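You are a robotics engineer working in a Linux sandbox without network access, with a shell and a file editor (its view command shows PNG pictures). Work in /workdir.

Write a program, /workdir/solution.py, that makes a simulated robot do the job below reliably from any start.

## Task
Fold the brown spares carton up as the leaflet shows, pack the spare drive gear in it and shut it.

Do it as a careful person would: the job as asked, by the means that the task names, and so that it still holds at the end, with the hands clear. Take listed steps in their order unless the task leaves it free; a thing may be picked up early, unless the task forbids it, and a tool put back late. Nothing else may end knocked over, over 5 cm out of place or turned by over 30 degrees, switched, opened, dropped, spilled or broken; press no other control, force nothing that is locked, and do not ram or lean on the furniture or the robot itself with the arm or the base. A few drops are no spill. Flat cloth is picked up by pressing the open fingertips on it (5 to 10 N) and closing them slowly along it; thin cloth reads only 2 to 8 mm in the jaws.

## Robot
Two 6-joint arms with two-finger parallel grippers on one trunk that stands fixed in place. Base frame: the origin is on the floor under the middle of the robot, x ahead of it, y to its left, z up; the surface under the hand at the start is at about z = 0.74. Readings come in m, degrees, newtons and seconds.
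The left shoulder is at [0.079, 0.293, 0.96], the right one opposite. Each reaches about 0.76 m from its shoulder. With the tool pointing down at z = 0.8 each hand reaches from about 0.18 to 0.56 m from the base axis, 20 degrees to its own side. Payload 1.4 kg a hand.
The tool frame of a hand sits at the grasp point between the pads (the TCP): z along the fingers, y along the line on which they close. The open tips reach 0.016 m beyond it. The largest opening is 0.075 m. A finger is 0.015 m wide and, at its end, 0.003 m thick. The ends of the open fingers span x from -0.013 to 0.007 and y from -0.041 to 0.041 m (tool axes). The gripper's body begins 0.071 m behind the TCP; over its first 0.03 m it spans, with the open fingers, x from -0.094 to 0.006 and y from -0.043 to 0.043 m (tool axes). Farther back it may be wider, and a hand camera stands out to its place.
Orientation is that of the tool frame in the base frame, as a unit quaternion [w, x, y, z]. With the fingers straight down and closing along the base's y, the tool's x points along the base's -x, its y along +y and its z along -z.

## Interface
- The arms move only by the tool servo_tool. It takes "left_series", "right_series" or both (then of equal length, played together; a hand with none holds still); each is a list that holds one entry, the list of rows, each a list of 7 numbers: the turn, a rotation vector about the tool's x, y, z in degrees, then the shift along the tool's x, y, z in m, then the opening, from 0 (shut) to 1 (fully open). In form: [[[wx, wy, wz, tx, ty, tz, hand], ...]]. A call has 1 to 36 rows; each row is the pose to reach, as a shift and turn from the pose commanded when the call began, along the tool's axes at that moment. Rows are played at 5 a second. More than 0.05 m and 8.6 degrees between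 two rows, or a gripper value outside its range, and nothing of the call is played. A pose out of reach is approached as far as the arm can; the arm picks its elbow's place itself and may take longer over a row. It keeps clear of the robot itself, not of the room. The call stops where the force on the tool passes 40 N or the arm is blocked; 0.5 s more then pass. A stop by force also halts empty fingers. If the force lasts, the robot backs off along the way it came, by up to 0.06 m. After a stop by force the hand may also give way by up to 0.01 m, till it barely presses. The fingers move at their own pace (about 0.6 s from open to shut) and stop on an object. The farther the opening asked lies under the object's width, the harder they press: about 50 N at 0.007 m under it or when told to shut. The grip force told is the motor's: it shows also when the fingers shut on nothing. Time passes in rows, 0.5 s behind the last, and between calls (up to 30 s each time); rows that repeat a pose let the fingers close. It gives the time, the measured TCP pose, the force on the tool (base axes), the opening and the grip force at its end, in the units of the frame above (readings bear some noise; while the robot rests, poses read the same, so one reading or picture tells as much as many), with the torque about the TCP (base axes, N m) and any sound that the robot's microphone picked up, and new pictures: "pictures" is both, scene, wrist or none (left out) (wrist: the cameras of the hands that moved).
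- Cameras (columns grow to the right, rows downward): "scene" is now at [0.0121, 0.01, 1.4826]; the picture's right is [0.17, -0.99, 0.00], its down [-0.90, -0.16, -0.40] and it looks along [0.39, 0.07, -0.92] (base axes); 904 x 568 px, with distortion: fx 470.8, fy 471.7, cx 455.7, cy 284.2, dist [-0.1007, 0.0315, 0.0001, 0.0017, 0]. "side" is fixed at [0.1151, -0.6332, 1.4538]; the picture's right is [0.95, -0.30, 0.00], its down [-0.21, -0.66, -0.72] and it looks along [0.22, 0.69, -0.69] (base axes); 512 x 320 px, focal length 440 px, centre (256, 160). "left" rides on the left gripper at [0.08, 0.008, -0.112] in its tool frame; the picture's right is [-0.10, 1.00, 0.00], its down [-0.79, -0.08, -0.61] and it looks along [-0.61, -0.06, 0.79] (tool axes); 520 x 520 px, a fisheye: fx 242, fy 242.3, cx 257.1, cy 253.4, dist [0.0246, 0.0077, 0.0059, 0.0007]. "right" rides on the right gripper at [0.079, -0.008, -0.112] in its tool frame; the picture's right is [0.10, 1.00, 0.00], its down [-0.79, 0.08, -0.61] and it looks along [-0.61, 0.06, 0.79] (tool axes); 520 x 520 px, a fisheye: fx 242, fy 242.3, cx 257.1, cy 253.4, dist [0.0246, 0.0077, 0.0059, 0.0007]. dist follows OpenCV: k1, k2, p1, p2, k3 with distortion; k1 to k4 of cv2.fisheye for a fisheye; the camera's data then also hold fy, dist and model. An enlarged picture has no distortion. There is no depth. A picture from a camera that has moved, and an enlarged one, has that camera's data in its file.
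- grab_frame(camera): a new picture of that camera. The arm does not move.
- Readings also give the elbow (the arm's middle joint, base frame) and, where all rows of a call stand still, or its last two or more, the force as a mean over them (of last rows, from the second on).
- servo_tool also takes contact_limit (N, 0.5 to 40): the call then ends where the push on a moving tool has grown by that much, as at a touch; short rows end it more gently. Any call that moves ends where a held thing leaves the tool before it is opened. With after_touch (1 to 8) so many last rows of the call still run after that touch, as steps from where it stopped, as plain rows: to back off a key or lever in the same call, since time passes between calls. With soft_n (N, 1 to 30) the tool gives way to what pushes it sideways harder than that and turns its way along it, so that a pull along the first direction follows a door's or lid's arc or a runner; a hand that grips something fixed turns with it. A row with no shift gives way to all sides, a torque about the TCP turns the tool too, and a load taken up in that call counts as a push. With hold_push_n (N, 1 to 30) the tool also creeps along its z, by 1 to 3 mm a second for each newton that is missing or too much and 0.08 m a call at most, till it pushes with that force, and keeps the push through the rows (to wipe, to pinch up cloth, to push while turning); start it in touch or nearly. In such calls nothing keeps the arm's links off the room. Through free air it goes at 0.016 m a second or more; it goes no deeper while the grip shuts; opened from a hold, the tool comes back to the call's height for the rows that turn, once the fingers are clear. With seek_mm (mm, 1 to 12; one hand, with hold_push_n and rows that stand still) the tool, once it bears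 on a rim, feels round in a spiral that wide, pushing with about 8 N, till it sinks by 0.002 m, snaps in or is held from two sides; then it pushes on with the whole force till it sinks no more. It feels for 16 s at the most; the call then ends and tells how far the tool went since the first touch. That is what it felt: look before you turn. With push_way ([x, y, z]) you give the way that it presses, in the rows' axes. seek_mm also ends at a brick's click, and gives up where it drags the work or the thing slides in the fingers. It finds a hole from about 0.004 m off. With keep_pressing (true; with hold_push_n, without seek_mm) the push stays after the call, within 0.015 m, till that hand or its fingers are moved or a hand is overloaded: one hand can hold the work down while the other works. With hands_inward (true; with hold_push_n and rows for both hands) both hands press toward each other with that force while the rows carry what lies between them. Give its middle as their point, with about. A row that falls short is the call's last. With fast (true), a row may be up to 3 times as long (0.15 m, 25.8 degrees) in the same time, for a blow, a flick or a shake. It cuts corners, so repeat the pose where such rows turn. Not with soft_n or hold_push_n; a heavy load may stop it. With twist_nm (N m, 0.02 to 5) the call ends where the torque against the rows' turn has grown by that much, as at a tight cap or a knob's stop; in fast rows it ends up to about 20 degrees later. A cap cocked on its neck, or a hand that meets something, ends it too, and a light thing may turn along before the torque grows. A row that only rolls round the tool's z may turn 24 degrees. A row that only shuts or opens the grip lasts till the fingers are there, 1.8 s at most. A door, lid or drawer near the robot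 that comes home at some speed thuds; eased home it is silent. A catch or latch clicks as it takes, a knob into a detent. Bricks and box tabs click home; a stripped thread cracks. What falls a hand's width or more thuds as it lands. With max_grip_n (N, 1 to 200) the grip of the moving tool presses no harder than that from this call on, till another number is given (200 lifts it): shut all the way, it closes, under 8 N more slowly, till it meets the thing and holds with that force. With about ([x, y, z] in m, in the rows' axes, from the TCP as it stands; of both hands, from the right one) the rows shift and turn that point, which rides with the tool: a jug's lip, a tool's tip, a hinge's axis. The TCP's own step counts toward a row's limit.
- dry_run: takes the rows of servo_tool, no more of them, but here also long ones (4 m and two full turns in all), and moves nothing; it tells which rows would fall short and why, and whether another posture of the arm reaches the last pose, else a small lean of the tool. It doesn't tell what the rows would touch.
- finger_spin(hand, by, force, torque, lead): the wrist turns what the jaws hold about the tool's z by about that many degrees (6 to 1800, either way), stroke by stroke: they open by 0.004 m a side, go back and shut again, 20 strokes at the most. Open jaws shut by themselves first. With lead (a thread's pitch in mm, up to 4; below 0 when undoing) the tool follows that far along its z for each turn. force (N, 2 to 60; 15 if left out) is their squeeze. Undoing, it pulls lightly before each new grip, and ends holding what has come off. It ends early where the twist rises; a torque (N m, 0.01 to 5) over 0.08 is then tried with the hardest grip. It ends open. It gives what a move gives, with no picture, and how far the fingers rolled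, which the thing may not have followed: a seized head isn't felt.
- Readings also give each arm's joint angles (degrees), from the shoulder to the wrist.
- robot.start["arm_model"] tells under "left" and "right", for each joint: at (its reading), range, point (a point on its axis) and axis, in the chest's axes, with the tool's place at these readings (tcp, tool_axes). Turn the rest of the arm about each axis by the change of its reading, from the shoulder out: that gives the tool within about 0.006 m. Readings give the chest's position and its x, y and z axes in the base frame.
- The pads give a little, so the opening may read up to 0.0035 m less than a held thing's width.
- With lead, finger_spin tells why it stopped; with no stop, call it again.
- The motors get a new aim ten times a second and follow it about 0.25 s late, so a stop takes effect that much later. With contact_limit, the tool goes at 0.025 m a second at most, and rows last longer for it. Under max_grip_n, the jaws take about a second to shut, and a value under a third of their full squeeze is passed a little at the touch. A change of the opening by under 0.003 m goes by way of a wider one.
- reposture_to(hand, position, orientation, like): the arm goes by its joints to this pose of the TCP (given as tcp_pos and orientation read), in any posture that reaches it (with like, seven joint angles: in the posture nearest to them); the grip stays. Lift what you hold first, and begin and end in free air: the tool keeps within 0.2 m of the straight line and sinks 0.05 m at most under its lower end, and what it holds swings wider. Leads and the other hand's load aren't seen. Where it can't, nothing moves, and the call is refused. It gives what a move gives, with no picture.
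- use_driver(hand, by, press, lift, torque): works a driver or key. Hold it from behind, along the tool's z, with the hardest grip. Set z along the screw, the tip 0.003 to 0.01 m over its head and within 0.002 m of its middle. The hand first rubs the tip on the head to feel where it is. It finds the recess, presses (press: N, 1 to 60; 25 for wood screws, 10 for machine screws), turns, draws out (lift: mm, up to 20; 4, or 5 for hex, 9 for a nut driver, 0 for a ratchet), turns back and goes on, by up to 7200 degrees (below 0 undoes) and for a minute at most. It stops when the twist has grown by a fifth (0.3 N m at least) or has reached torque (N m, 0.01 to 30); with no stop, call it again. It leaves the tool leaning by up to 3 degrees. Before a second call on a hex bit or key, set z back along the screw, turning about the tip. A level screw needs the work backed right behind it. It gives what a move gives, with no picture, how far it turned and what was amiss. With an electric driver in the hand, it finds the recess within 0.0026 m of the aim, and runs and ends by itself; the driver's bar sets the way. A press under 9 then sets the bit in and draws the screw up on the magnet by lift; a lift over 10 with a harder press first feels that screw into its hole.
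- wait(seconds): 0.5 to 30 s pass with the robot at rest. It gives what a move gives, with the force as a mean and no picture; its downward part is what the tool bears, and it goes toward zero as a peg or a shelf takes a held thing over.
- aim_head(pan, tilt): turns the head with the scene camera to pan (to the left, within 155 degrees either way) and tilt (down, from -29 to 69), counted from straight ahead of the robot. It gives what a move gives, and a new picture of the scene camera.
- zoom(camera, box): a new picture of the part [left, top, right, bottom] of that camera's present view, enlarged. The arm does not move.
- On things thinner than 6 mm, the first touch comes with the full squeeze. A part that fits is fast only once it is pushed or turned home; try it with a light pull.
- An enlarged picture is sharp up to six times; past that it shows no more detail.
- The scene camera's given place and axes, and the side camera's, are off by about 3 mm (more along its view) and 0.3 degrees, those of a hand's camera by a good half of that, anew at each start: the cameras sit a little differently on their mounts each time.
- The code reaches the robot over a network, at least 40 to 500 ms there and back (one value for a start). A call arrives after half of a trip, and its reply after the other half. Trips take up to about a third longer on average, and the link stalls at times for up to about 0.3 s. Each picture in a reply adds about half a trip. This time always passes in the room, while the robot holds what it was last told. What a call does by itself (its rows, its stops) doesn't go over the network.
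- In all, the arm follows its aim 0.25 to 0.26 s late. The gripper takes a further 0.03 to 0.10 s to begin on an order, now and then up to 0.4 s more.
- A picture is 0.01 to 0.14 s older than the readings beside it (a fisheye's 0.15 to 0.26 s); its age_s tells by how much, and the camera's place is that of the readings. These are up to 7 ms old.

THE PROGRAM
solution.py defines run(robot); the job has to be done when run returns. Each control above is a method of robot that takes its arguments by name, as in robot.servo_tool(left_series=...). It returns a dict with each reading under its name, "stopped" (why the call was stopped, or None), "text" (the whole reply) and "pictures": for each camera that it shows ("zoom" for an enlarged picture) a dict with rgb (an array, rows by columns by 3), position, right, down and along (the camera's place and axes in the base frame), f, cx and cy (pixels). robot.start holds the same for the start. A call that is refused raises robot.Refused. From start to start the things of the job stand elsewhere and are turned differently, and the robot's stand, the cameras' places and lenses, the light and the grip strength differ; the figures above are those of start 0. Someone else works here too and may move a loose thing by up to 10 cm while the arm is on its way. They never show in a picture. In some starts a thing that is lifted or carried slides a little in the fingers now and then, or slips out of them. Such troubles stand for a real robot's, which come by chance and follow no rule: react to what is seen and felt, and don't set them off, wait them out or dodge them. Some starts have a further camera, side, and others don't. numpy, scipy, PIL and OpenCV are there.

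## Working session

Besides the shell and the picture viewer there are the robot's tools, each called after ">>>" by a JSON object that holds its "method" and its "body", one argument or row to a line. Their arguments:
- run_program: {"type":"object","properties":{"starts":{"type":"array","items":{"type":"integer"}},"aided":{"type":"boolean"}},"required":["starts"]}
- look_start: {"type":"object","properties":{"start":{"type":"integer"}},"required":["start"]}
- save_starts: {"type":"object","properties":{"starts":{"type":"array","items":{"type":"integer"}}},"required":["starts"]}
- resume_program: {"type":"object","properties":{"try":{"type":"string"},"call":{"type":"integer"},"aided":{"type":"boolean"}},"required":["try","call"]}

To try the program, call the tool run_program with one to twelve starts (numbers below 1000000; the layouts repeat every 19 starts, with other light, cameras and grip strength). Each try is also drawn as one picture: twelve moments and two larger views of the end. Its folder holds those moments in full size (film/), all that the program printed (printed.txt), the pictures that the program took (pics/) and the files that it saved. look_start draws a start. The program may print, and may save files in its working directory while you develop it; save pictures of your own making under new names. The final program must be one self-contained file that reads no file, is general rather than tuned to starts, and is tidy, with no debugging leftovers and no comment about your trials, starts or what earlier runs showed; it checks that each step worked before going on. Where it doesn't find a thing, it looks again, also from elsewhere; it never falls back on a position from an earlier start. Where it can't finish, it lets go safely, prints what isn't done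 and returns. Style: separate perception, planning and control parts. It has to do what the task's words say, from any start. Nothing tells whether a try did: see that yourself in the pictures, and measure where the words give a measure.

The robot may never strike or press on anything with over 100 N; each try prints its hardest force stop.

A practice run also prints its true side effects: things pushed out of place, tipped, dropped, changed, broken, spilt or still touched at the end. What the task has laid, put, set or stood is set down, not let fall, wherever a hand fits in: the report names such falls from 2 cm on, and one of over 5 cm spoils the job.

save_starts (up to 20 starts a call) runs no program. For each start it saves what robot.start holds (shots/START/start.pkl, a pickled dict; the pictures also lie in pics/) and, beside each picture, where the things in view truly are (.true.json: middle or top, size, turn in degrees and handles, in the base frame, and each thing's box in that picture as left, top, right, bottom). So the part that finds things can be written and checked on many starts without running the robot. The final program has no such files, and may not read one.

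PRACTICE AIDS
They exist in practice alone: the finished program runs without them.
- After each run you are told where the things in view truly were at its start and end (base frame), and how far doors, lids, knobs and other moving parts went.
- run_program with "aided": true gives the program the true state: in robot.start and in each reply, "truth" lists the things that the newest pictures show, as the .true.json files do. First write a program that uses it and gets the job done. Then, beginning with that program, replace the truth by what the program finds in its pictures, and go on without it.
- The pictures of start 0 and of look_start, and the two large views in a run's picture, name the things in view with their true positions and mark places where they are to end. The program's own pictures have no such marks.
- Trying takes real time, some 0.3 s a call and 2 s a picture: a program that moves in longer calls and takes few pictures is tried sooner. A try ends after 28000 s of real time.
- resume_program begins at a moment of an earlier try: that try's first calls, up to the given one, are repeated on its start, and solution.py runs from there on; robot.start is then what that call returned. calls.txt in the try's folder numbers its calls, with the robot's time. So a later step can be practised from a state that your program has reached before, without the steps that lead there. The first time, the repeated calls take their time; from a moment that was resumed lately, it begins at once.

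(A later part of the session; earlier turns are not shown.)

```bash
cd /workdir; grep -n "Hinge((.*11[0-9]\.\|Hinge((.*12[0-9]\." runs/*/solution.py | cut -c1-220 | awk -F: '{print $1":"$3$4}' | sort -u | head -40; for s in 0 15 16 18; do echo == $s; awk '/folding the back ears in/{f=1} f{print} /front wall call/{exit}' runs/049_start$s/trace.txt | cut -c1-230 | head -32; done
```

```text
runs/033_start13/solution.py:        ready = self.at(self.ramp(Hinge((10, -123.4, CARD / 2), -Y), rest, 52, overlap) - 14 * Y, self.LEAN, 70)
runs/033_start13/solution.py:        self.pinch_up(self.front, Pinch(self.site, Hinge((10, -116.6, CARD / 2), -Y), 59, 0), 30)
runs/034_start13/solution.py:        ready = self.at(self.ramp(Hinge((10, -123.4, CARD / 2), -Y), rest, 52, overlap) - 14 * Y, self.LEAN, 70)
runs/034_start13/solution.py:        self.break_crease('inner wall', self.front, Hinge((10, -123.4, CARD / 2), -Y), 52, 0, 1)
runs/035_start13/solution.py:        ready = self.at(self.ramp(Hinge((10, -123.4, CARD / 2), -Y), rest, 52, overlap) - 14 * Y, self.LEAN, 70)
runs/035_start13/solution.py:        self.break_crease('inner wall', self.front, Hinge((10, -123.4, CARD / 2), -Y), 52, 0, 1)
runs/036_start13/solution.py:        ready = self.at(self.ramp(Hinge((10, -123.4, CARD / 2), -Y), rest, 52, overlap) - 14 * Y, self.LEAN, 70)
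runs/036_start13/solution.py:        self.break_crease('inner wall', self.front, Hinge((10, -123.4, CARD / 2), -Y), 52, 0, 1)
runs/037_start13/solution.py:        ready = self.at(self.ramp(Hinge((10, -123.4, CARD / 2), -Y), rest, 52, overlap) - 14 * Y, self.LEAN, 70)
runs/037_start13/solution.py:        self.break_crease('inner wall', self.front, Hinge((10, -123.4, CARD / 2), -Y), 52, 0, 1)
runs/038_start13/solution.py:        ready = self.at(self.ramp(Hinge((10, -123.4, CARD / 2), -Y), rest, 52, overlap) - 14 * Y, self.LEAN, 70)
runs/038_start13/solution.py:        self.break_crease('inner wall', self.front, Hinge((10, -123.4, CARD / 2), -Y), 52, 0, 1)
runs/039_start13/solution.py:        self.break_crease('inner wall', self.front, Hinge((10, -123.4, CARD / 2), -Y), 52, 0, 1)
runs/039_start8/solution.py:        self.break_crease('inner wall', self.front, Hinge((10, -123.4, CARD / 2), -Y), 52, 0, 1)
runs/040_start13/solution.py:        self.break_crease('inner wall', self.front, Hinge((10, -123.4, CARD / 2), -Y), 52, 0, 1)
runs/040_start8/solution.py:        self.break_crease('inner wall', self.front, Hinge((10, -123.4, CARD / 2), -Y), 52, 0, 1)
runs/041_start8/solution.py:        self.break_crease('inner wall', self.front, Hinge((10, -123.4, CARD / 2), -Y), 52, 0, 1)
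runs/042_start8/solution.py:        self.break_crease('wall top', self.front, Hinge((10, -116.6, CARD / 2), -Y), 58.9, 0, 4)
runs/043_start8/solution.py:        self.break_crease('inner wall', self.front, Hinge((10, -123.4, CARD / 2), -Y), 52, 0, 1)
runs/044_start8/solution.py:        self.break_crease('inner wall', self.front, Hinge((10, -123.4, CARD / 2), -Y), 52, 0, 1)
runs/045_start8/solution.py:        self.break_crease('inner wall', self.front, Hinge((10, -123.4, CARD / 2), -Y), 52, 0, 1)
runs/046_start8/solution.py:        self.break_crease('inner wall', self.front, Hinge((10, -123.4, CARD / 2), -Y), 52, 0, 1)
runs/048_start1/solution.py:            self.break_crease('inner wall', worker, Hinge((10, -123.4, CARD / 2), -Y), 52, 0, 1)
runs/049_start0/solution.py:            self.break_crease('inner wall', worker, Hinge((10, -123.4, CARD / 2), -Y), 52, 0, 1)
runs/049_start11/solution.py:            self.break_crease('inner wall', worker, Hinge((10, -123.4, CARD / 2), -Y), 52, 0, 1)
runs/049_start13/solution.py:            self.break_crease('inner wall', worker, Hinge((10, -123.4, CARD / 2), -Y), 52, 0, 1)
runs/049_start15/solution.py:            self.break_crease('inner wall', worker, Hinge((10, -123.4, CARD / 2), -Y), 52, 0, 1)
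runs/049_start16/solution.py:            self.break_crease('inner wall', worker, Hinge((10, -123.4, CARD / 2), -Y), 52, 0, 1)
runs/049_start18/solution.py:            self.break_crease('inner wall', worker, Hinge((10, -123.4, CARD / 2), -Y), 52, 0, 1)
runs/049_start3/solution.py:            self.break_crease('inner wall', worker, Hinge((10, -123.4, CARD / 2), -Y), 52, 0, 1)
runs/049_start4/solution.py:            self.break_crease('inner wall', worker, Hinge((10, -123.4, CARD / 2), -Y), 52, 0, 1)
runs/050_start4/solution.py:            self.break_crease('inner wall', worker, Hinge((10, -123.4, CARD / 2), -Y), 52, 0, 1)
== 0
[202] CHECKPOINT after folding the back ears in call 202 t 490.2 | LFE=86 RFE=86 LBE=85 RBE=86 LS=82 RS=86 @=(337, 5, 742, 181, 0)
[206] touch left -0.5 8.2 |
[208] shut 52.8 53.0 [ 1.8 -0.7 25. ] | IW=1 @=(337, 9, 742, 181, 0)
[209] tilted 49.0 [ 0.6  1.5 20.2] | LFE=88 WT=2 IW=34
[212] seen [336.4  -3.  180.3] 0.95 IW~12 | LFE=86 WT=-1 IW=12 @=(336, 2, 742, 181, 0)
[215] touch left 0.3 3.8 | WT=0
[217] shut 51.8 51.9 [ 0.9  1.1 25.9] | RFE=85 WT=-1 @=(336, 6, 742, 181, 0)
[218] tilted 49.3 [ 1.7  0.8 20.3] | LFE=89 WT=2 IW=45
[221] seen [334.9  -1.2 180. ] 0.96 IW~21 | LFE=86 WT=0 IW=22 @=(334, 4, 742, 181, 0)
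[227] tipped tip [  4.2 -84.8  66.9] off [-1.2  5.  -2.5] F [-1.8  3.3  0.9] w 64.2 | LFE=89 RFE=89 RS=85 FW=87 WT=11 IW=78 @=(333, 9, 741, 181, 0)
[235] pinched tip [  6.7 -56.6  25.9] off [ 1.5 -4.4  4. ] F [-2.3  0.2  9.1] w 8.2 | LFE=90 RFE=90 LS=88 RS=88 FW=90 WT=58 IW=121
  NOTE 241 None ['heard: click, click']
[241] pressed tip [-52.4 -49.9  53.1] off [ 0.7  4.2 -2.3] F [ 2.5  2.  28.8] w 0.0 2 | LS=89 RS=89 WT=82 IW=98 @=(333, 4, 742, 181, 0)
[246] seen [335.4  -2.  179.9] 0.74 FW~86 WT~79 IW~100 | WT=81 @=(333, 3, 742, 181, 0)
[248] seating tip [ -0.6 -50.   55.7] off [ 1.3 -0.5 -1.1] F [-0.1  0.4 24.6] w 0.0 | WT=88 IW=93
[249] seating tip [  2.2 -51.   52.1] off [ 3.9 -1.4 -4.7] F [-0.6  0.4 28.3] w 0.0 | WT=90 IW=90
[250] seating tip [  2.2 -51.1  52.1] off [ 3.9 -1.5 -4.7] F [ 0.6 -0.2 28.6] w 0.0 | WT=91 IW=89
[251] seated | WT=90 IW=90
[253] seen [335.2  -1.9 180. ] 0.98  |
[254] CHECKPOINT after raising and locking the front wall call 254 t 605.9 | LFE=90 RFE=90 LBE=85 RBE=86 LS=89 RS=89 FW=90 WT=90 IW=90 @=(333, 3, 742, 181, 0)
== 15
[182] CHECKPOINT after folding the back ears in call 182 t 502.7 | LFE=86 RFE=86 LBE=86 RBE=86 LS=83 RS=86 @=(338, -8, 742, 179, 0)
[185] touch left -0.4 4.5 |
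[187] shut 52.8 53.0 [ 0.8 -0.5 25.8] | IW=1 @=(338, -4, 742, 179, 0)
[188] tilted 49.8 [ 1.2  1.1 20.6] | LFE=90 WT=3 IW=32
[191] seen [336.9  -0.6 179.7] 0.97 IW~13 | LFE=86 WT=0 IW=13 @=(336, -7, 742, 179, 0)
[194] touch left 0.3 5.6 | @=(336, -9, 742, 179, 0)
[196] shut 53.7 51.6 [ 0.3 -0.6 26.1] | WT=-1 @=(336, -5, 742, 179, 0)
[197] tilted 50.4 [ 0.3  0.  20. ] | LFE=90 WT=3 IW=43
[200] seen [336.   -0.2 179.7] 0.96 IW~19 | LFE=86 WT=0 IW=20 @=(335, -7, 742, 179, 0)
[206] tipped tip [ 14.9 -85.   67.8] off [-0.3  4.8 -1.6] F [ 5.1 -3.7  2. ] w 64.2 | LFE=89 RFE=89 LS=82 RS=85 FW=87 WT=11 IW=77 @=(334, -4, 741, 179, 0)
  NOTE 210 stopped in row 2 (left hand): the held thing left the tool; the commanded pose is now the measured one ['stopped in row 2 (left hand): the held thing left the tool; the commanded pose is now the measured one']
  NOTE 211 stopped in row 1 (left hand): the held thing left the tool; the commanded pose is now the measured one ['stopped in row 1 (left hand): the held thing left the tool; the commanded pose is now the measured one']
[211] TROUBLE a thing slipped out of the fingers ['roll_front_wall:1687', 'work:821', 'move:806', 'play:1954', 'play:790', 'cut_short:801'] | LFE=90 RFE=90 LS=86 RS=86 FW=90 WT=14 IW=126 @=(333, -1, 741, 179, 0)
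[215] seen [335.8   5.6 179.7] 0.88 FW~52 WT~24 IW~49 | LFE=86 RFE=86 LS=83 FW=50 WT=5 IW=70 @=(334, 0, 741, 179, 0)
[220] tipped tip [ 14.6 -25.5  55.8] off [-0.4 -1.2 -0.9] F [ 2.7 -3.5  1.4] w 64.2 | LFE=88 RFE=89 LS=82 RS=85 FW=83 WT=9 IW=99 @=(333, 1, 741, 179, 0)
  NOTE 224 stopped in row 2 (left hand): the held thing left the tool; the commanded pose is now the measured one ['stopped in row 2 (left hand): the held thing left the tool; the commanded pose is now the measured one']
[229] pinched tip [ 15.  -55.4  20.6] off [ 0.1 -3.4 -1.3] F [-0.4 -0.3  0.1] w 8.4 | LFE=90 RFE=90 LS=88 RS=88 FW=90 WT=58 IW=121 BW=1 @=(333, 3, 741, 179, 0)
[235] pressed tip [-51.6 -28.2  25.7] off [  2.1  23.9 -29.4] F [11.9  6.4  6.1] w 0.0 0 | RBE=85 WT=60 IW=119 BW=0 RW=1 @=(337, -1, 743, 179, 1)
[238] pressed tip [-55.9 -27.3  27. ] off [ -2.   22.5 -27.6] F [-0.9 -2.2 16.5] w 0.0 0 | @=(338, -1, 743, 179, 1)
[241] pressed tip [-51.8 -31.   26.6] off [  1.9  23.6 -28.2] F [-0.8 -3.5 14.2] w 0.0 0 | @=(335, 1, 742, 179, 1)
[244] pressed tip [-54.  -28.7  25.7] off [ -0.1  23.4 -28.8] F [ 4.9  1.5 17.1] w 0.0 0 | @=(337, 0, 743, 179, 1)
[249] seen [337.   17.9 179.3] 0.93 FW~52 WT~38 IW~69 | LFE=86 RFE=86 LBE=85 FW=52 WT=33 IW=73 @=(336, 12, 741, 178, 0)
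[254] tipped tip [ 14.2 -29.9  51.9] off [-1.  -4.7  4.3] F [ 0.7 -5.6 17.6] w 64.2 | LFE=120 RFE=88 LS=92 RS=86 FW=79 WT=35 IW=78 @=(336, 14, 741, 178, 0)
  NOTE 257 stopped in row 2 (left hand): the force on the tool passed its limit at 47 N (the readings are from after the stop); the commanded pose is now the measured one ['stopped in row 2 (left hand): the force on the tool passe
[257] TROUBLE a move was cut short ['roll_front_wall:1687', 'work:819', 'move:806', 'play:1954', 'play:790', 'cut_short:802'] | LFE=116 FW=81 WT=18 IW=96 @=(336, 15, 741, 178, 0)
[261] seen [336.9  18.5 179.6] 0.9 FW~51 WT~37 IW~63 | LFE=86 RFE=86 LS=83 FW=52 WT=26 IW=73 @=(336, 12, 742, 178, 0)
[266] tipped tip [  7.3 -32.4  51. ] off [ 2.  -6.8  3.3] F [-3.9 -6.3 23.2] w 63.6 | LFE=123 RFE=89 LS=92 RS=85 FW=83 WT=29 IW=82 @=(335, 19, 741, 179, 0)
  NOTE 269 stopped in row 2 (left hand): the force on the tool passed its limit at 49 N (the readings are from after the stop); the commanded pose is now the measured one ['stopped in row 2 (left hand): the force on the tool passe
[269] TROUBLE a move was cut short ['roll_front_wall:1687', 'work:819', 'move:806', 'play:1954', 'play:790', 'cut_short:802'] | LFE=124 FW=87 WT=21 IW=89
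[273] seen [335.3  23.  179.9] 0.95 FW~51 WT~34 IW~60 | LFE=86 RFE=86 LS=83 FW=52 IW=73 @=(335, 17, 742, 179, 0)
[273] FAILED Trouble('the tabs do not click home') ['run:1968', 'front_wall:1722', 'require:34'] | LFE=86 RFE=86 LBE=85 RBE=85 LS=83 RS=85 FW=52 WT=21 IW=73 RW=1 @=(335, 17, 742, 179, 0)
== 16
[232] CHECKPOINT after folding the back ears in call 232 t 533.8 | LFE=86 RFE=86 LBE=86 RBE=86 LS=86 RS=83 @=(328, 4, 742, 1, 0)
[235] touch right -0.3 7.4 |
[237] shut 53.7 53.0 [ 2.7 -0.4 26.2] | @=(327, 0, 742, 1, 0)
[238] tilted 49.5 [ 1.3  0.1 20.1] | RFE=89 WT=3 IW=33
[241] seen [336.4  -0.8   0.4] 0.97 IW~13 | RFE=86 WT=0 IW=13 @=(326, 3, 742, 2, 0)
[244] touch right -0.1 7.9 |
[246] shut 53.7 51.6 [ 1.3 -0.8 26.7] | LFE=85 WT=-1 @=(326, -1, 742, 1, 0)
[247] tilted 50.7 [ 1.1  0.1 21.7] | RFE=91 WT=3 IW=43
[250] seen [335.1  -2.4   0.9] 0.96 IW~19 | RFE=86 LBE=85 RBE=85 WT=0 IW=20 @=(324, 1, 742, 2, 0)
[256] tipped tip [ 13.3 -84.7  67.1] off [-1.9  5.1 -2.4] F [-2.5  3.3  1.1] w 64.2 | LFE=89 RFE=89 LS=85 RS=82 FW=87 WT=11 IW=80 @=(323, -2, 741, 2, 0)
  NOTE 260 stopped in row 2 (right hand): the held thing left the tool; the commanded pose is now the measured one ['stopped in row 2 (right hand): the held thing left the tool; the commanded pose is now the measured one']
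[266] pinched tip [  4.6 -54.5  22.2] off [-0.4 -2.3  0.3] F [-1.   1.1  3.4] w 8.4 | LFE=90 RFE=90 LS=88 RS=88 FW=90 WT=58 IW=121 @=(323, -3, 741, 2, 0)
[272] pressed tip [-56.9 -39.1  36. ] off [ -3.   13.9 -18.9] F [-0.2 -0.8 18.6] w 0.0 0 | WT=60 IW=119 @=(323, -1, 742, 2, 0)
[275] pressed tip [-59.2 -38.1  36. ] off [ -5.3  12.4 -18.6] F [ 0.5 -2.3 20.7] w 0.0 0 | @=(324, -1, 742, 2, 0)
[278] pressed tip [-55.9 -37.9  32.7] off [ -2.   17.2 -22. ] F [ 3.7  2.3 19.5] w 0.0 0 | @=(325, -1, 742, 2, 1)
[281] pressed tip [-56.6 -34.1  32.5] off [ -2.6  18.4 -22. ] F [ 1.5 -0.3 22.9] w 0.0 0 |
  NOTE 284 None ["right hand out of reach, approached as far as the arm can: row 4 (row 4: the arm would meet the robot's body; short by 0.015 m and 0.0 degrees)"]
[284] TROUBLE a move was cut short ['roll_front_wall:1703', 'move:806', 'play:1954', 'play:790', 'cut_short:802'] | FW=89 WT=50 IW=112 BW=1 @=(324, -8, 747, 2, 2)
  NOTE 285 None ["right hand out of reach, approached as far as the arm can: row 5 (row 5: the arm would meet the robot's body; short by 0.026 m and 0.0 degrees)"]
  NOTE 286 None ["right hand out of reach, approached as far as the arm can: row 5 (row 5: the arm would meet the robot's body; short by 0.023 m and 0.0 degrees)"]
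  NOTE 287 None ["right hand out of reach, approached as far as the arm can: row 5 (row 5: the arm would meet the robot's body; short by 0.02 m and 0.0 degrees)"]
[292] seen [ 375.4 -200.3   -1.7] 0.89 FW~42 WT~29 IW~60 | LFE=86 RFE=85 LS=86 RS=83 FW=41 WT=28 IW=60 BW=0 @=(368, -197, 742, 359, 0)
[297] tipped tip [ 13.2 -91.2  53.2] off [-1.8  0.5 -0.3] F [ 2.4 -0.7  3.8] w 63.0 | LFE=92 RFE=108 RS=88 FW=75 WT=35 IW=78 @=(369, -201, 741, 0, 0)
  NOTE 302 stopped in row 2 (right hand): the held thing left the tool; the commanded pose is now the measured one ['stopped in row 2 (right hand): the held thing left the tool; the commanded pose is now the measured one']
[306] pinched tip [  5.1 -56.5  20.4] off [ 0.1 -4.3 -1.5] F [ 1.3 -2.1  0.1] w 8.4 | LFE=90 RFE=90 LS=88 FW=90 WT=58 IW=122 @=(369, -203, 741, 0, 0)
[310] TROUBLE the left hand cannot reach where it is needed ['roll_front_wall:1696', 'hold:1471', 'swing:811', 'swing_to:668'] | LBE=82 WT=60 IW=120 @=(373, -197, 743, 359, 1)
[313] seen [ 357.8 -220.2   -3.9] 0.91 FW~51 WT~42 IW~65 | LFE=86 RFE=86 LS=86 RS=83 FW=52 WT=33 IW=73 @=(350, -217, 741, 357, 0)
[318] tipped tip [  5.7 -28.7  49.8] off [ 0.5 -2.6  4.6] F [-3.3 -4.2 20.3] w 63.6 | LFE=88 RFE=118 RS=92 FW=80 IW=81 @=(352, -223, 741, 357, 0)
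  NOTE 320 stopped in row 2 (right hand): the force on the tool passed its limit at 51 N (the readings are from after the stop); the commanded pose is now the measured one ['stopped in row 2 (right hand): the force on the tool pas
[320] TROUBLE a move was cut short ['roll_front_wall:1687', 'work:819', 'move:806', 'play:1954', 'play:790', 'cut_short:802'] | RFE=112 FW=79 WT=25 IW=90 @=(351, -224, 741, 357, 0)
[324] seen [ 358.3 -215.1   -4.2] 0.9 FW~54 WT~40 IW~57 | LFE=86 RFE=86 LBE=80 RS=83 FW=52 WT=26 IW=73 @=(351, -212, 742, 357, 0)
[329] tipped tip [  7.6 -27.4  47.4] off [ 2.5 -1.5  1.5] F [-0.5 -4.9 20.1] w 63.6 | LFE=89 RFE=114 LS=85 RS=92 FW=84 WT=27 IW=87 @=(352, -219, 741, 357, 0)
== 18
[170] CHECKPOINT after folding the back ears in call 170 t 452.3 | LFE=86 RFE=86 LBE=85 RBE=86 LS=83 RS=84 FW=-1 IW=1 @=(343, 1, 742, 180, 0)
[173] touch left -0.3 4.4 |
  NOTE 175 stopped in row 3 (left hand): the force on the tool passed its limit at 40 N (the readings are from after the stop); the commanded pose is now the measured one ['stopped in row 3 (left hand): the force on the tool passe
[175] TROUBLE a move was cut short ['pinch:1601', 'pinch:1589', 'move:806', 'play:1954', 'play:790', 'cut_short:802'] | FW=0 @=(343, 3, 742, 180, 0)
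[179] seen [337.5  -1.9 180.2] 0.86 IW~2 | @=(343, 1, 742, 180, 0)
[182] touch left 0.1 9.4 |
[184] shut 57.4 53.0 [ 0.8  0.6 28.4] | @=(343, 3, 742, 180, 0)
[185] tilted 54.2 [ 3.1 -1.3 25.4] | LFE=94 WT=6 IW=32
[188] seen [334.3  -0.2 179.7] 0.84 IW~15 | LFE=87 LS=82 WT=1 IW=12 @=(340, 2, 742, 179, 0)
[191] touch left -0.3 9.8 |
[193] shut 55.6 51.3 [ 0.9  1.2 29.1] | LFE=86 WT=0 @=(340, 5, 742, 179, 0)
[194] tilted 52.8 [ 2.7 -0.9 26. ] | LFE=95 WT=8 IW=42 @=(340, 5, 741, 179, 0)
[197] seen [330.8   0.4 178.7] 0.75 IW~22 | LFE=87 LS=80 WT=1 IW=19 @=(336, 3, 742, 178, 0)
[203] tipped tip [ 12.9 -86.6  65.2] off [-2.2  3.3 -4.7] F [-1.6  2.6  1.4] w 64.0 | LFE=91 RFE=90 LS=79 RS=83 FW=90 WT=15 IW=76 @=(335, 7, 741, 178, 0)
  NOTE 210 stopped in row 2 (left hand): the force on the tool passed its limit at 42 N (the readings are from after the stop); the commanded pose is now the measured one ['stopped in row 2 (left hand): the force on the tool passe
[210] TROUBLE a move was cut short ['roll_front_wall:1687', 'work:819', 'move:806', 'play:1954', 'play:790', 'cut_short:802'] | LFE=90 RBE=85 LS=86 RS=86 WT=36 IW=123 @=(334, 7, 741, 178, 0)
[214] seen [329.4   4.6 178.9] 0.86 FW~82 WT~2 IW~22 | LFE=86 RFE=86 LS=83 RS=84 FW=51 WT=18 IW=69 @=(335, 6, 741, 178, 0)
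[220] tipped tip [ 15.4 -23.5  60.4] off [ 0.8 -1.2 -8.7] F [-2.1  0.7  0. ] w 64.0 | FW=37 WT=13 IW=61 @=(334, 12, 741, 178, 0)
[228] pinched tip [  7.7 -56.7  17.5] off [ 2.5  3.3 -4.5] F [1.7 1.  5.8] w 0.0 | LFE=100 RFE=101 LS=85 RS=76 FW=40 IW=60 @=(334, 13, 741, 178, 0)
[228] TROUBLE the inner wall has not come down ['roll_front_wall:1690', 'require:34'] |
[232] seen [330.3   7.9 178.9] 0.78 FW~83 WT~1 IW~20 | LFE=86 RFE=86 LS=83 RS=69 @=(335, 11, 742, 179, 0)
[238] tipped tip [ 14.2 -21.5  60.6] off [-0.5  0.7 -9. ] F [-2.2  0.5  1.8] w 64.0 | @=(335, 19, 741, 179, 0)
[246] pinched tip [ 11.7 -59.3  15.1] off [ 6.4 -3.  -6.8] F [-1.8  1.3  0. ] w 0.0 | LFE=91 LS=89 WT=15 IW=66 @=(335, 20, 741, 179, 0)
[246] TROUBLE the inner wall has not come down ['roll_front_wall:1690', 'require:34'] |
[250] seen [328.3  16.7 178.9] 0.62 FW~41 WT~5 IW~26 | LFE=84 RFE=83 LS=83 WT=14 IW=63 @=(334, 18, 742, 178, 0)
  NOTE 253 stopped in row 9 (right hand): the force on the tool passed its limit at 41 N (the readings are from after the stop); the commanded pose is now the measured one ['stopped in row 9 (right hand): the force on the tool pas
[253] TROUBLE a move was cut short ['roll_front_wall:1683', 'hold:1472', 'move:806', 'play:1954', 'play:790', 'cut_short:802'] | FW=41 @=(334, 27, 741, 178, 0)
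[257] seen [328.8  22.8 178.8] 0.78 FW~40 WT~14 IW~67 | FW=42 @=(334, 25, 742, 178, 0)
[257] FAILED Trouble('the tabs do not click home') ['run:1968', 'front_wall:1722', 'require:34'] | LFE=84 RFE=83 LBE=85 RBE=85 LS=83 RS=69 FW=42 WT=14 IW=63 @=(334, 25, 742, 178, 0)
```

```bash
cd /workdir; cut -c1-220 runs/042_start8/printed.txt | head -30; cut -c1-200 runs/033_start13/printed.txt | head -20; cat dev/off.py; cat dev/guard.py | head -40
```

```text
resumed /workdir/state/460.0_0.268_-0.437.pkl [ 0.   0.  -0.2  0.1  0.2 -0.1 -0.1]
   touch left -0.2 8.8
[163] shut 61.9 62.9 | LFE=86 RFE=86 LBE=86 RBE=86 LS=84 RS=85 WT=1 @=(345, 11, 742, 181, 0)
[164] tilted 51.8 | LFE=97 LS=83 WT=2 IW=2 @=(345, 10, 741, 181, 0)
[167] seen [334.   -5.7 177.3] {'wall top': 4} | LFE=86 LBE=85 LS=81 WT=3 @=(339, 2, 742, 178, 0)
   touch left 0.2 10.6
[173] shut 64.10000000000001 62.72639301144175 | @=(339, 6, 742, 178, 0)
[174] tilted 54.699999999999996 | LFE=90 RBE=85 LS=80 FW=-1 WT=0 IW=5 @=(338, -1, 742, 178, 0)
[177] seen [329.8 -15.8 176.5] {'wall top': 7} | LFE=86 WT=3 @=(335, -9, 742, 177, 0)
   touch left -0.0 5.6
[182] shut 62.6 62.43650083720491 | FW=0 IW=6 @=(336, -5, 742, 177, 0)
[183] tilted 52.900000000000006 | LFE=92 RFE=85 LBE=84 LS=78 RS=84 FW=-1 WT=1 IW=11 @=(335, -11, 742, 177, 0)
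[186] seen [326.6 -25.3 176.1] {'wall top': 12} | LFE=86 LS=79 FW=0 WT=3 @=(332, -18, 742, 177, 0)
   touch left 0.0 4.0
[191] shut 66.19999999999999 61.62352275924464 | @=(332, -15, 742, 177, 0)
[192] tilted 57.2 | LFE=102 LS=77 WT=4 @=(332, -15, 741, 177, 0)
[195] seen [322.2 -28.9 174.2] {'wall top': 14} | LFE=86 LS=75 @=(328, -22, 742, 175, 0)
   touch left 0.1 3.5
[200] shut 61.6 61.12393895721048 | @=(328, -17, 742, 175, 0)
[201] tilted 51.1 | LFE=100 LS=74 WT=3 IW=13 @=(328, -20, 742, 175, 0)
[204] seen [318.4 -37.3 172.9] {'wall top': 14} | LFE=86 @=(324, -30, 742, 173, 0)
   touch left -0.3 7.4
[210] shut 60.5 61.0822733342929 | WT=4 @=(324, -26, 742, 174, 0)
[211] tilted 51.1 | LFE=94 RBE=84 IW=37 @=(324, -32, 742, 174, 0)
[214] seen [314.8 -46.1 172.7] {'wall top': 19} | LFE=86 LS=75 WT=3 IW=18 @=(320, -39, 742, 173, 0)
  cpu 2.0
[215] CHECKPOINT after crease_front call 215 | LFE=86 RFE=85 LBE=84 RBE=84 LS=75 RS=84 WT=3 IW=18 @=(320, -39, 742, 173, 0)
[220] lift tip [   4.9 -140.3   52.4] off [-0.2  4.9  3.9] F [ 2.  -0.8 -3.3] w 0.0 | FW=22 WT=12 IW=28 @=(319, -36, 741, 173, 0)
[221] lift tip [   4.5 -114.    79.6] off [-0.6  2.9  2.1] F [-3.2 -1.6 -3.5] w 0.0 | FW=43 IW=30
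[222] lift tip [ 14.1 -77.5  93.3] off [-0.9  1.9  1. ] F [ 0.4 -1.2 -0.3] w 0.0 | RFE=86 FW=66
resumed /workdir/state/334.7_0.361_-0.019.pkl [ 0.   0.1 -0.2 -0.2 -0.1  0.   0. ]
[131 339s] seen [354.   -2.4 178.4] {} | [366.  -2. 742.] 178.0 t0 LFE=94 RFE=94 LBE=94 RBE=94 LS=73 RS=71 WT=1 IW=1
   touch left -2.4 6.2
[137 350s] shut 65.4 | [366.  -1. 742.] 178.0 t0 LFE=94 RFE=94 LBE=94 RBE=94 LS=73 RS=71 WT=1 IW=1
[138 352s] tilted 62.5 | [366.  -1. 742.] 178.0 t0 LFE=94 RFE=94 LBE=94 RBE=94 LS=73 RS=71 WT=14 IW=14
[141 358s] shut 65.69999999999999 | [366.  -2. 741.] 178.0 t0 LFE=94 RFE=94 LBE=94 RBE=94 LS=73 RS=71 WT=1
[142 360s] tilted 55.300000000000004 | [366.  -4. 742.] 178.0 t0 LFE=99 RFE=94 LBE=94 RBE=94 LS=72 RS=71 WT=2 IW=3
[146 367s] seen [352.7  -6.8 178.4] {'inner wall': 6} | [365.  -7. 742.] 178.0 t0 LFE=94 RFE=94 LBE=94 RBE=94 LS=72 RS=71 WT=2 IW=3
  cpu 0.4
[147 369s] CHECKPOINT after crease_front call 147 | [365.  -7. 742.] 178.0 t0 LFE=94 RFE=94 LBE=94 RBE=94 LS=72 RS=71 WT=2 IW=3
[152 381s] curl left tip [   8.  -156.4   52.2] off [2.5 3.6 7.3] F [-0.1  0.5 -2.6] w 70.7 | [365.  -7. 741.] 178.0 t0 LFE=94 RFE=94 LBE=94 RBE=94 LS=72 RS=71 WT=2 IW=3
[153 383s] curl left tip [   6.2 -107.1   96.8] off [0.9 5.3 6.9] F [-0.1 -0.4 -1.6] w 70.7 | [365.  -7. 741.] 178.0 t0 LFE=94 RFE=94 LBE=94 RBE=94 LS=72 RS=71 WT=2 IW=3
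[154 385s] curl left tip [  5.8 -98.7  54.6] off [0.7 2.6 3.4] F [ 2.4 -1.   0.8] w 70.7 | [365.  -7. 741.] 178.0 t0 LFE=94 RFE=94 LBE=94 RBE=94 LS=72 RS=71 WT=2 IW=3
[155 386s] curl left tip [ 13.9 -94.2  11.9] off [-0.5 -2.2 -2.9] F [ 3.  -1.1  0.7] w 70.7 | [365.  -7. 741.] 178.0 t0 LFE=94 RFE=94 LBE=94 RBE=94 LS=72 RS=71 WT=2 IW=3
[156 389s] uncurled | [365.  -7. 741.] 178.0 t0 LFE=94 RFE=94 LBE=94 RBE=94 LS=72 RS=71 WT=1 IW=3
[157 391s] stand left tip [   7.  -105.7   27.7] off [1.6 6.3 6.4] F [-0.2  0.4 -2. ] w 70.7 | [365.  -7. 741.] 178.0 t0 LFE=94 RFE=94 LBE=94 RBE=94 LS=72 RS=71 WT=2 IW=3
[158 393s] stand left tip [  7.7 -80.   50.3] off [2.4 8.4 7.6] F [-0.1 -0.8 -0.9] w 70.7 | [365.  -7. 741.] 178.0 t0 LFE=94 RFE=94 LBE=94 RBE=94 LS=72 RS=71 WT=2 IW=3
[159 395s] stand left tip [  7.4 -54.6  52. ] off [2.2 7.6 6.4] F [ 1.4 -0.7  1.9] w 70.7 | [365.  -7. 741.] 178.0 t0 LFE=94 RFE=94 LBE=94 RBE=94 LS=72 RS=71 WT=2 IW=3
[160 397s] roll left tip [  4.8 -54.8  51.6] off [-0.3  8.5  5.7] F [-2.5  0.3 -0.1] w 40.1 | [365.  -7. 741.] 178.0 t0 LFE=94 RFE=94 LBE=94 RBE=94 LS=72 RS=71 WT=2 IW=3
[161 399s] roll left tip [ 15.4 -61.9  47.5] off [0.4 2.9 0.4] F [ 3.2 -2.4  0.5] w 40.1 | [365.  -6. 741.] 178.0 t0 LFE=94 RFE=94 LBE=94 RBE=94 LS=72 RS=71 WT=2 IW=3
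import pickle,sys
exec(open('/workdir/solution.py').read())
class Fake:
    Refused=Exception
    def __init__(s,n): s.start=pickle.load(open(f'/workdir/shots/{n}/start.pkl','rb'))
def true_carton(n):
    import json
    t=[t for t in json.load(open(glob.glob(f'/workdir/shots/{n}/pics/*scene*.true.json')[0]))['things'] if t['name']=='brown spares carton'][0]
    return Carton([t['centre'][0]*1e3,t['centre'][1]*1e3,t['yaw']])
def link_poses(arm,joints):
    pose=np.eye(4); out=[]
    for point,axis,angle in zip(arm.points,arm.axes,joints-arm.zero):
        pose=pose@turn_about(point,axis*angle); out.append(pose)
    return out
def spheres(arm,joints,width):
    L=link_poses(arm,joints); T=L[5]@arm.tool; P=[carried(L[i],arm.points[i]) for i in range(6)]
    S=[]
    def add(k,pts,r):
        for p in np.atleast_2d(pts): S.append((*p,r,k))
    for s in (1,-1):
        add(0,carried(T,[(0,s*(width/2+3),8),(-8,s*(width/2+4),-12)]),10)
        add(0,carried(T,[(-6,s*(width/2+6),-35),(-30,s*(width/2+6),-35),(-6,s*(width/2+6),-58),(-30,s*(width/2+6),-58),(-55,s*(width/2+6),-58)]),14)
    add(1,carried(T,[(x,y,-88) for x in (-76,-44,-12) for y in (-25,0,25)]),20)
    add(2,carried(T,[(80,8*arm.side,-116)]),20); add(3,carried(T,[(20,4*arm.side,-112),(50,6*arm.side,-112)]),9)
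    add(4,carried(T,[(-44,0,z) for z in (-115,-140,-165)]),32)
    a5=L[4][:3,:3]@arm.axes[4]; a4=L[3][:3,:3]@arm.axes[3]
    add(5,[P[4]],25); add(6,[P[4]-a5*75],25); add(7,[P[3]+a4*20,P[3]-a4*20],36)
    add(8,[P[3]+(P[2]-P[3])*t for t in np.linspace(.15,1,7)],35)
    return np.array(S)
def gap(a,ja,wa,b,jb,wb,extra=np.zeros(9),which=False):
    A,B=spheres(a,ja,wa),spheres(b,jb,wb)
    d=np.linalg.norm(A[:,None,:3]-B[None,:,:3],axis=2)-(A[:,3]+extra[A[:,4].astype(int)])[:,None]-(B[:,3]+extra[B[:,4].astype(int)])[None]
    i,j=np.unravel_index(d.argmin(),d.shape)
    return (d.min(),int(A[i,4]),int(B[j,4])) if which else d.min()
```

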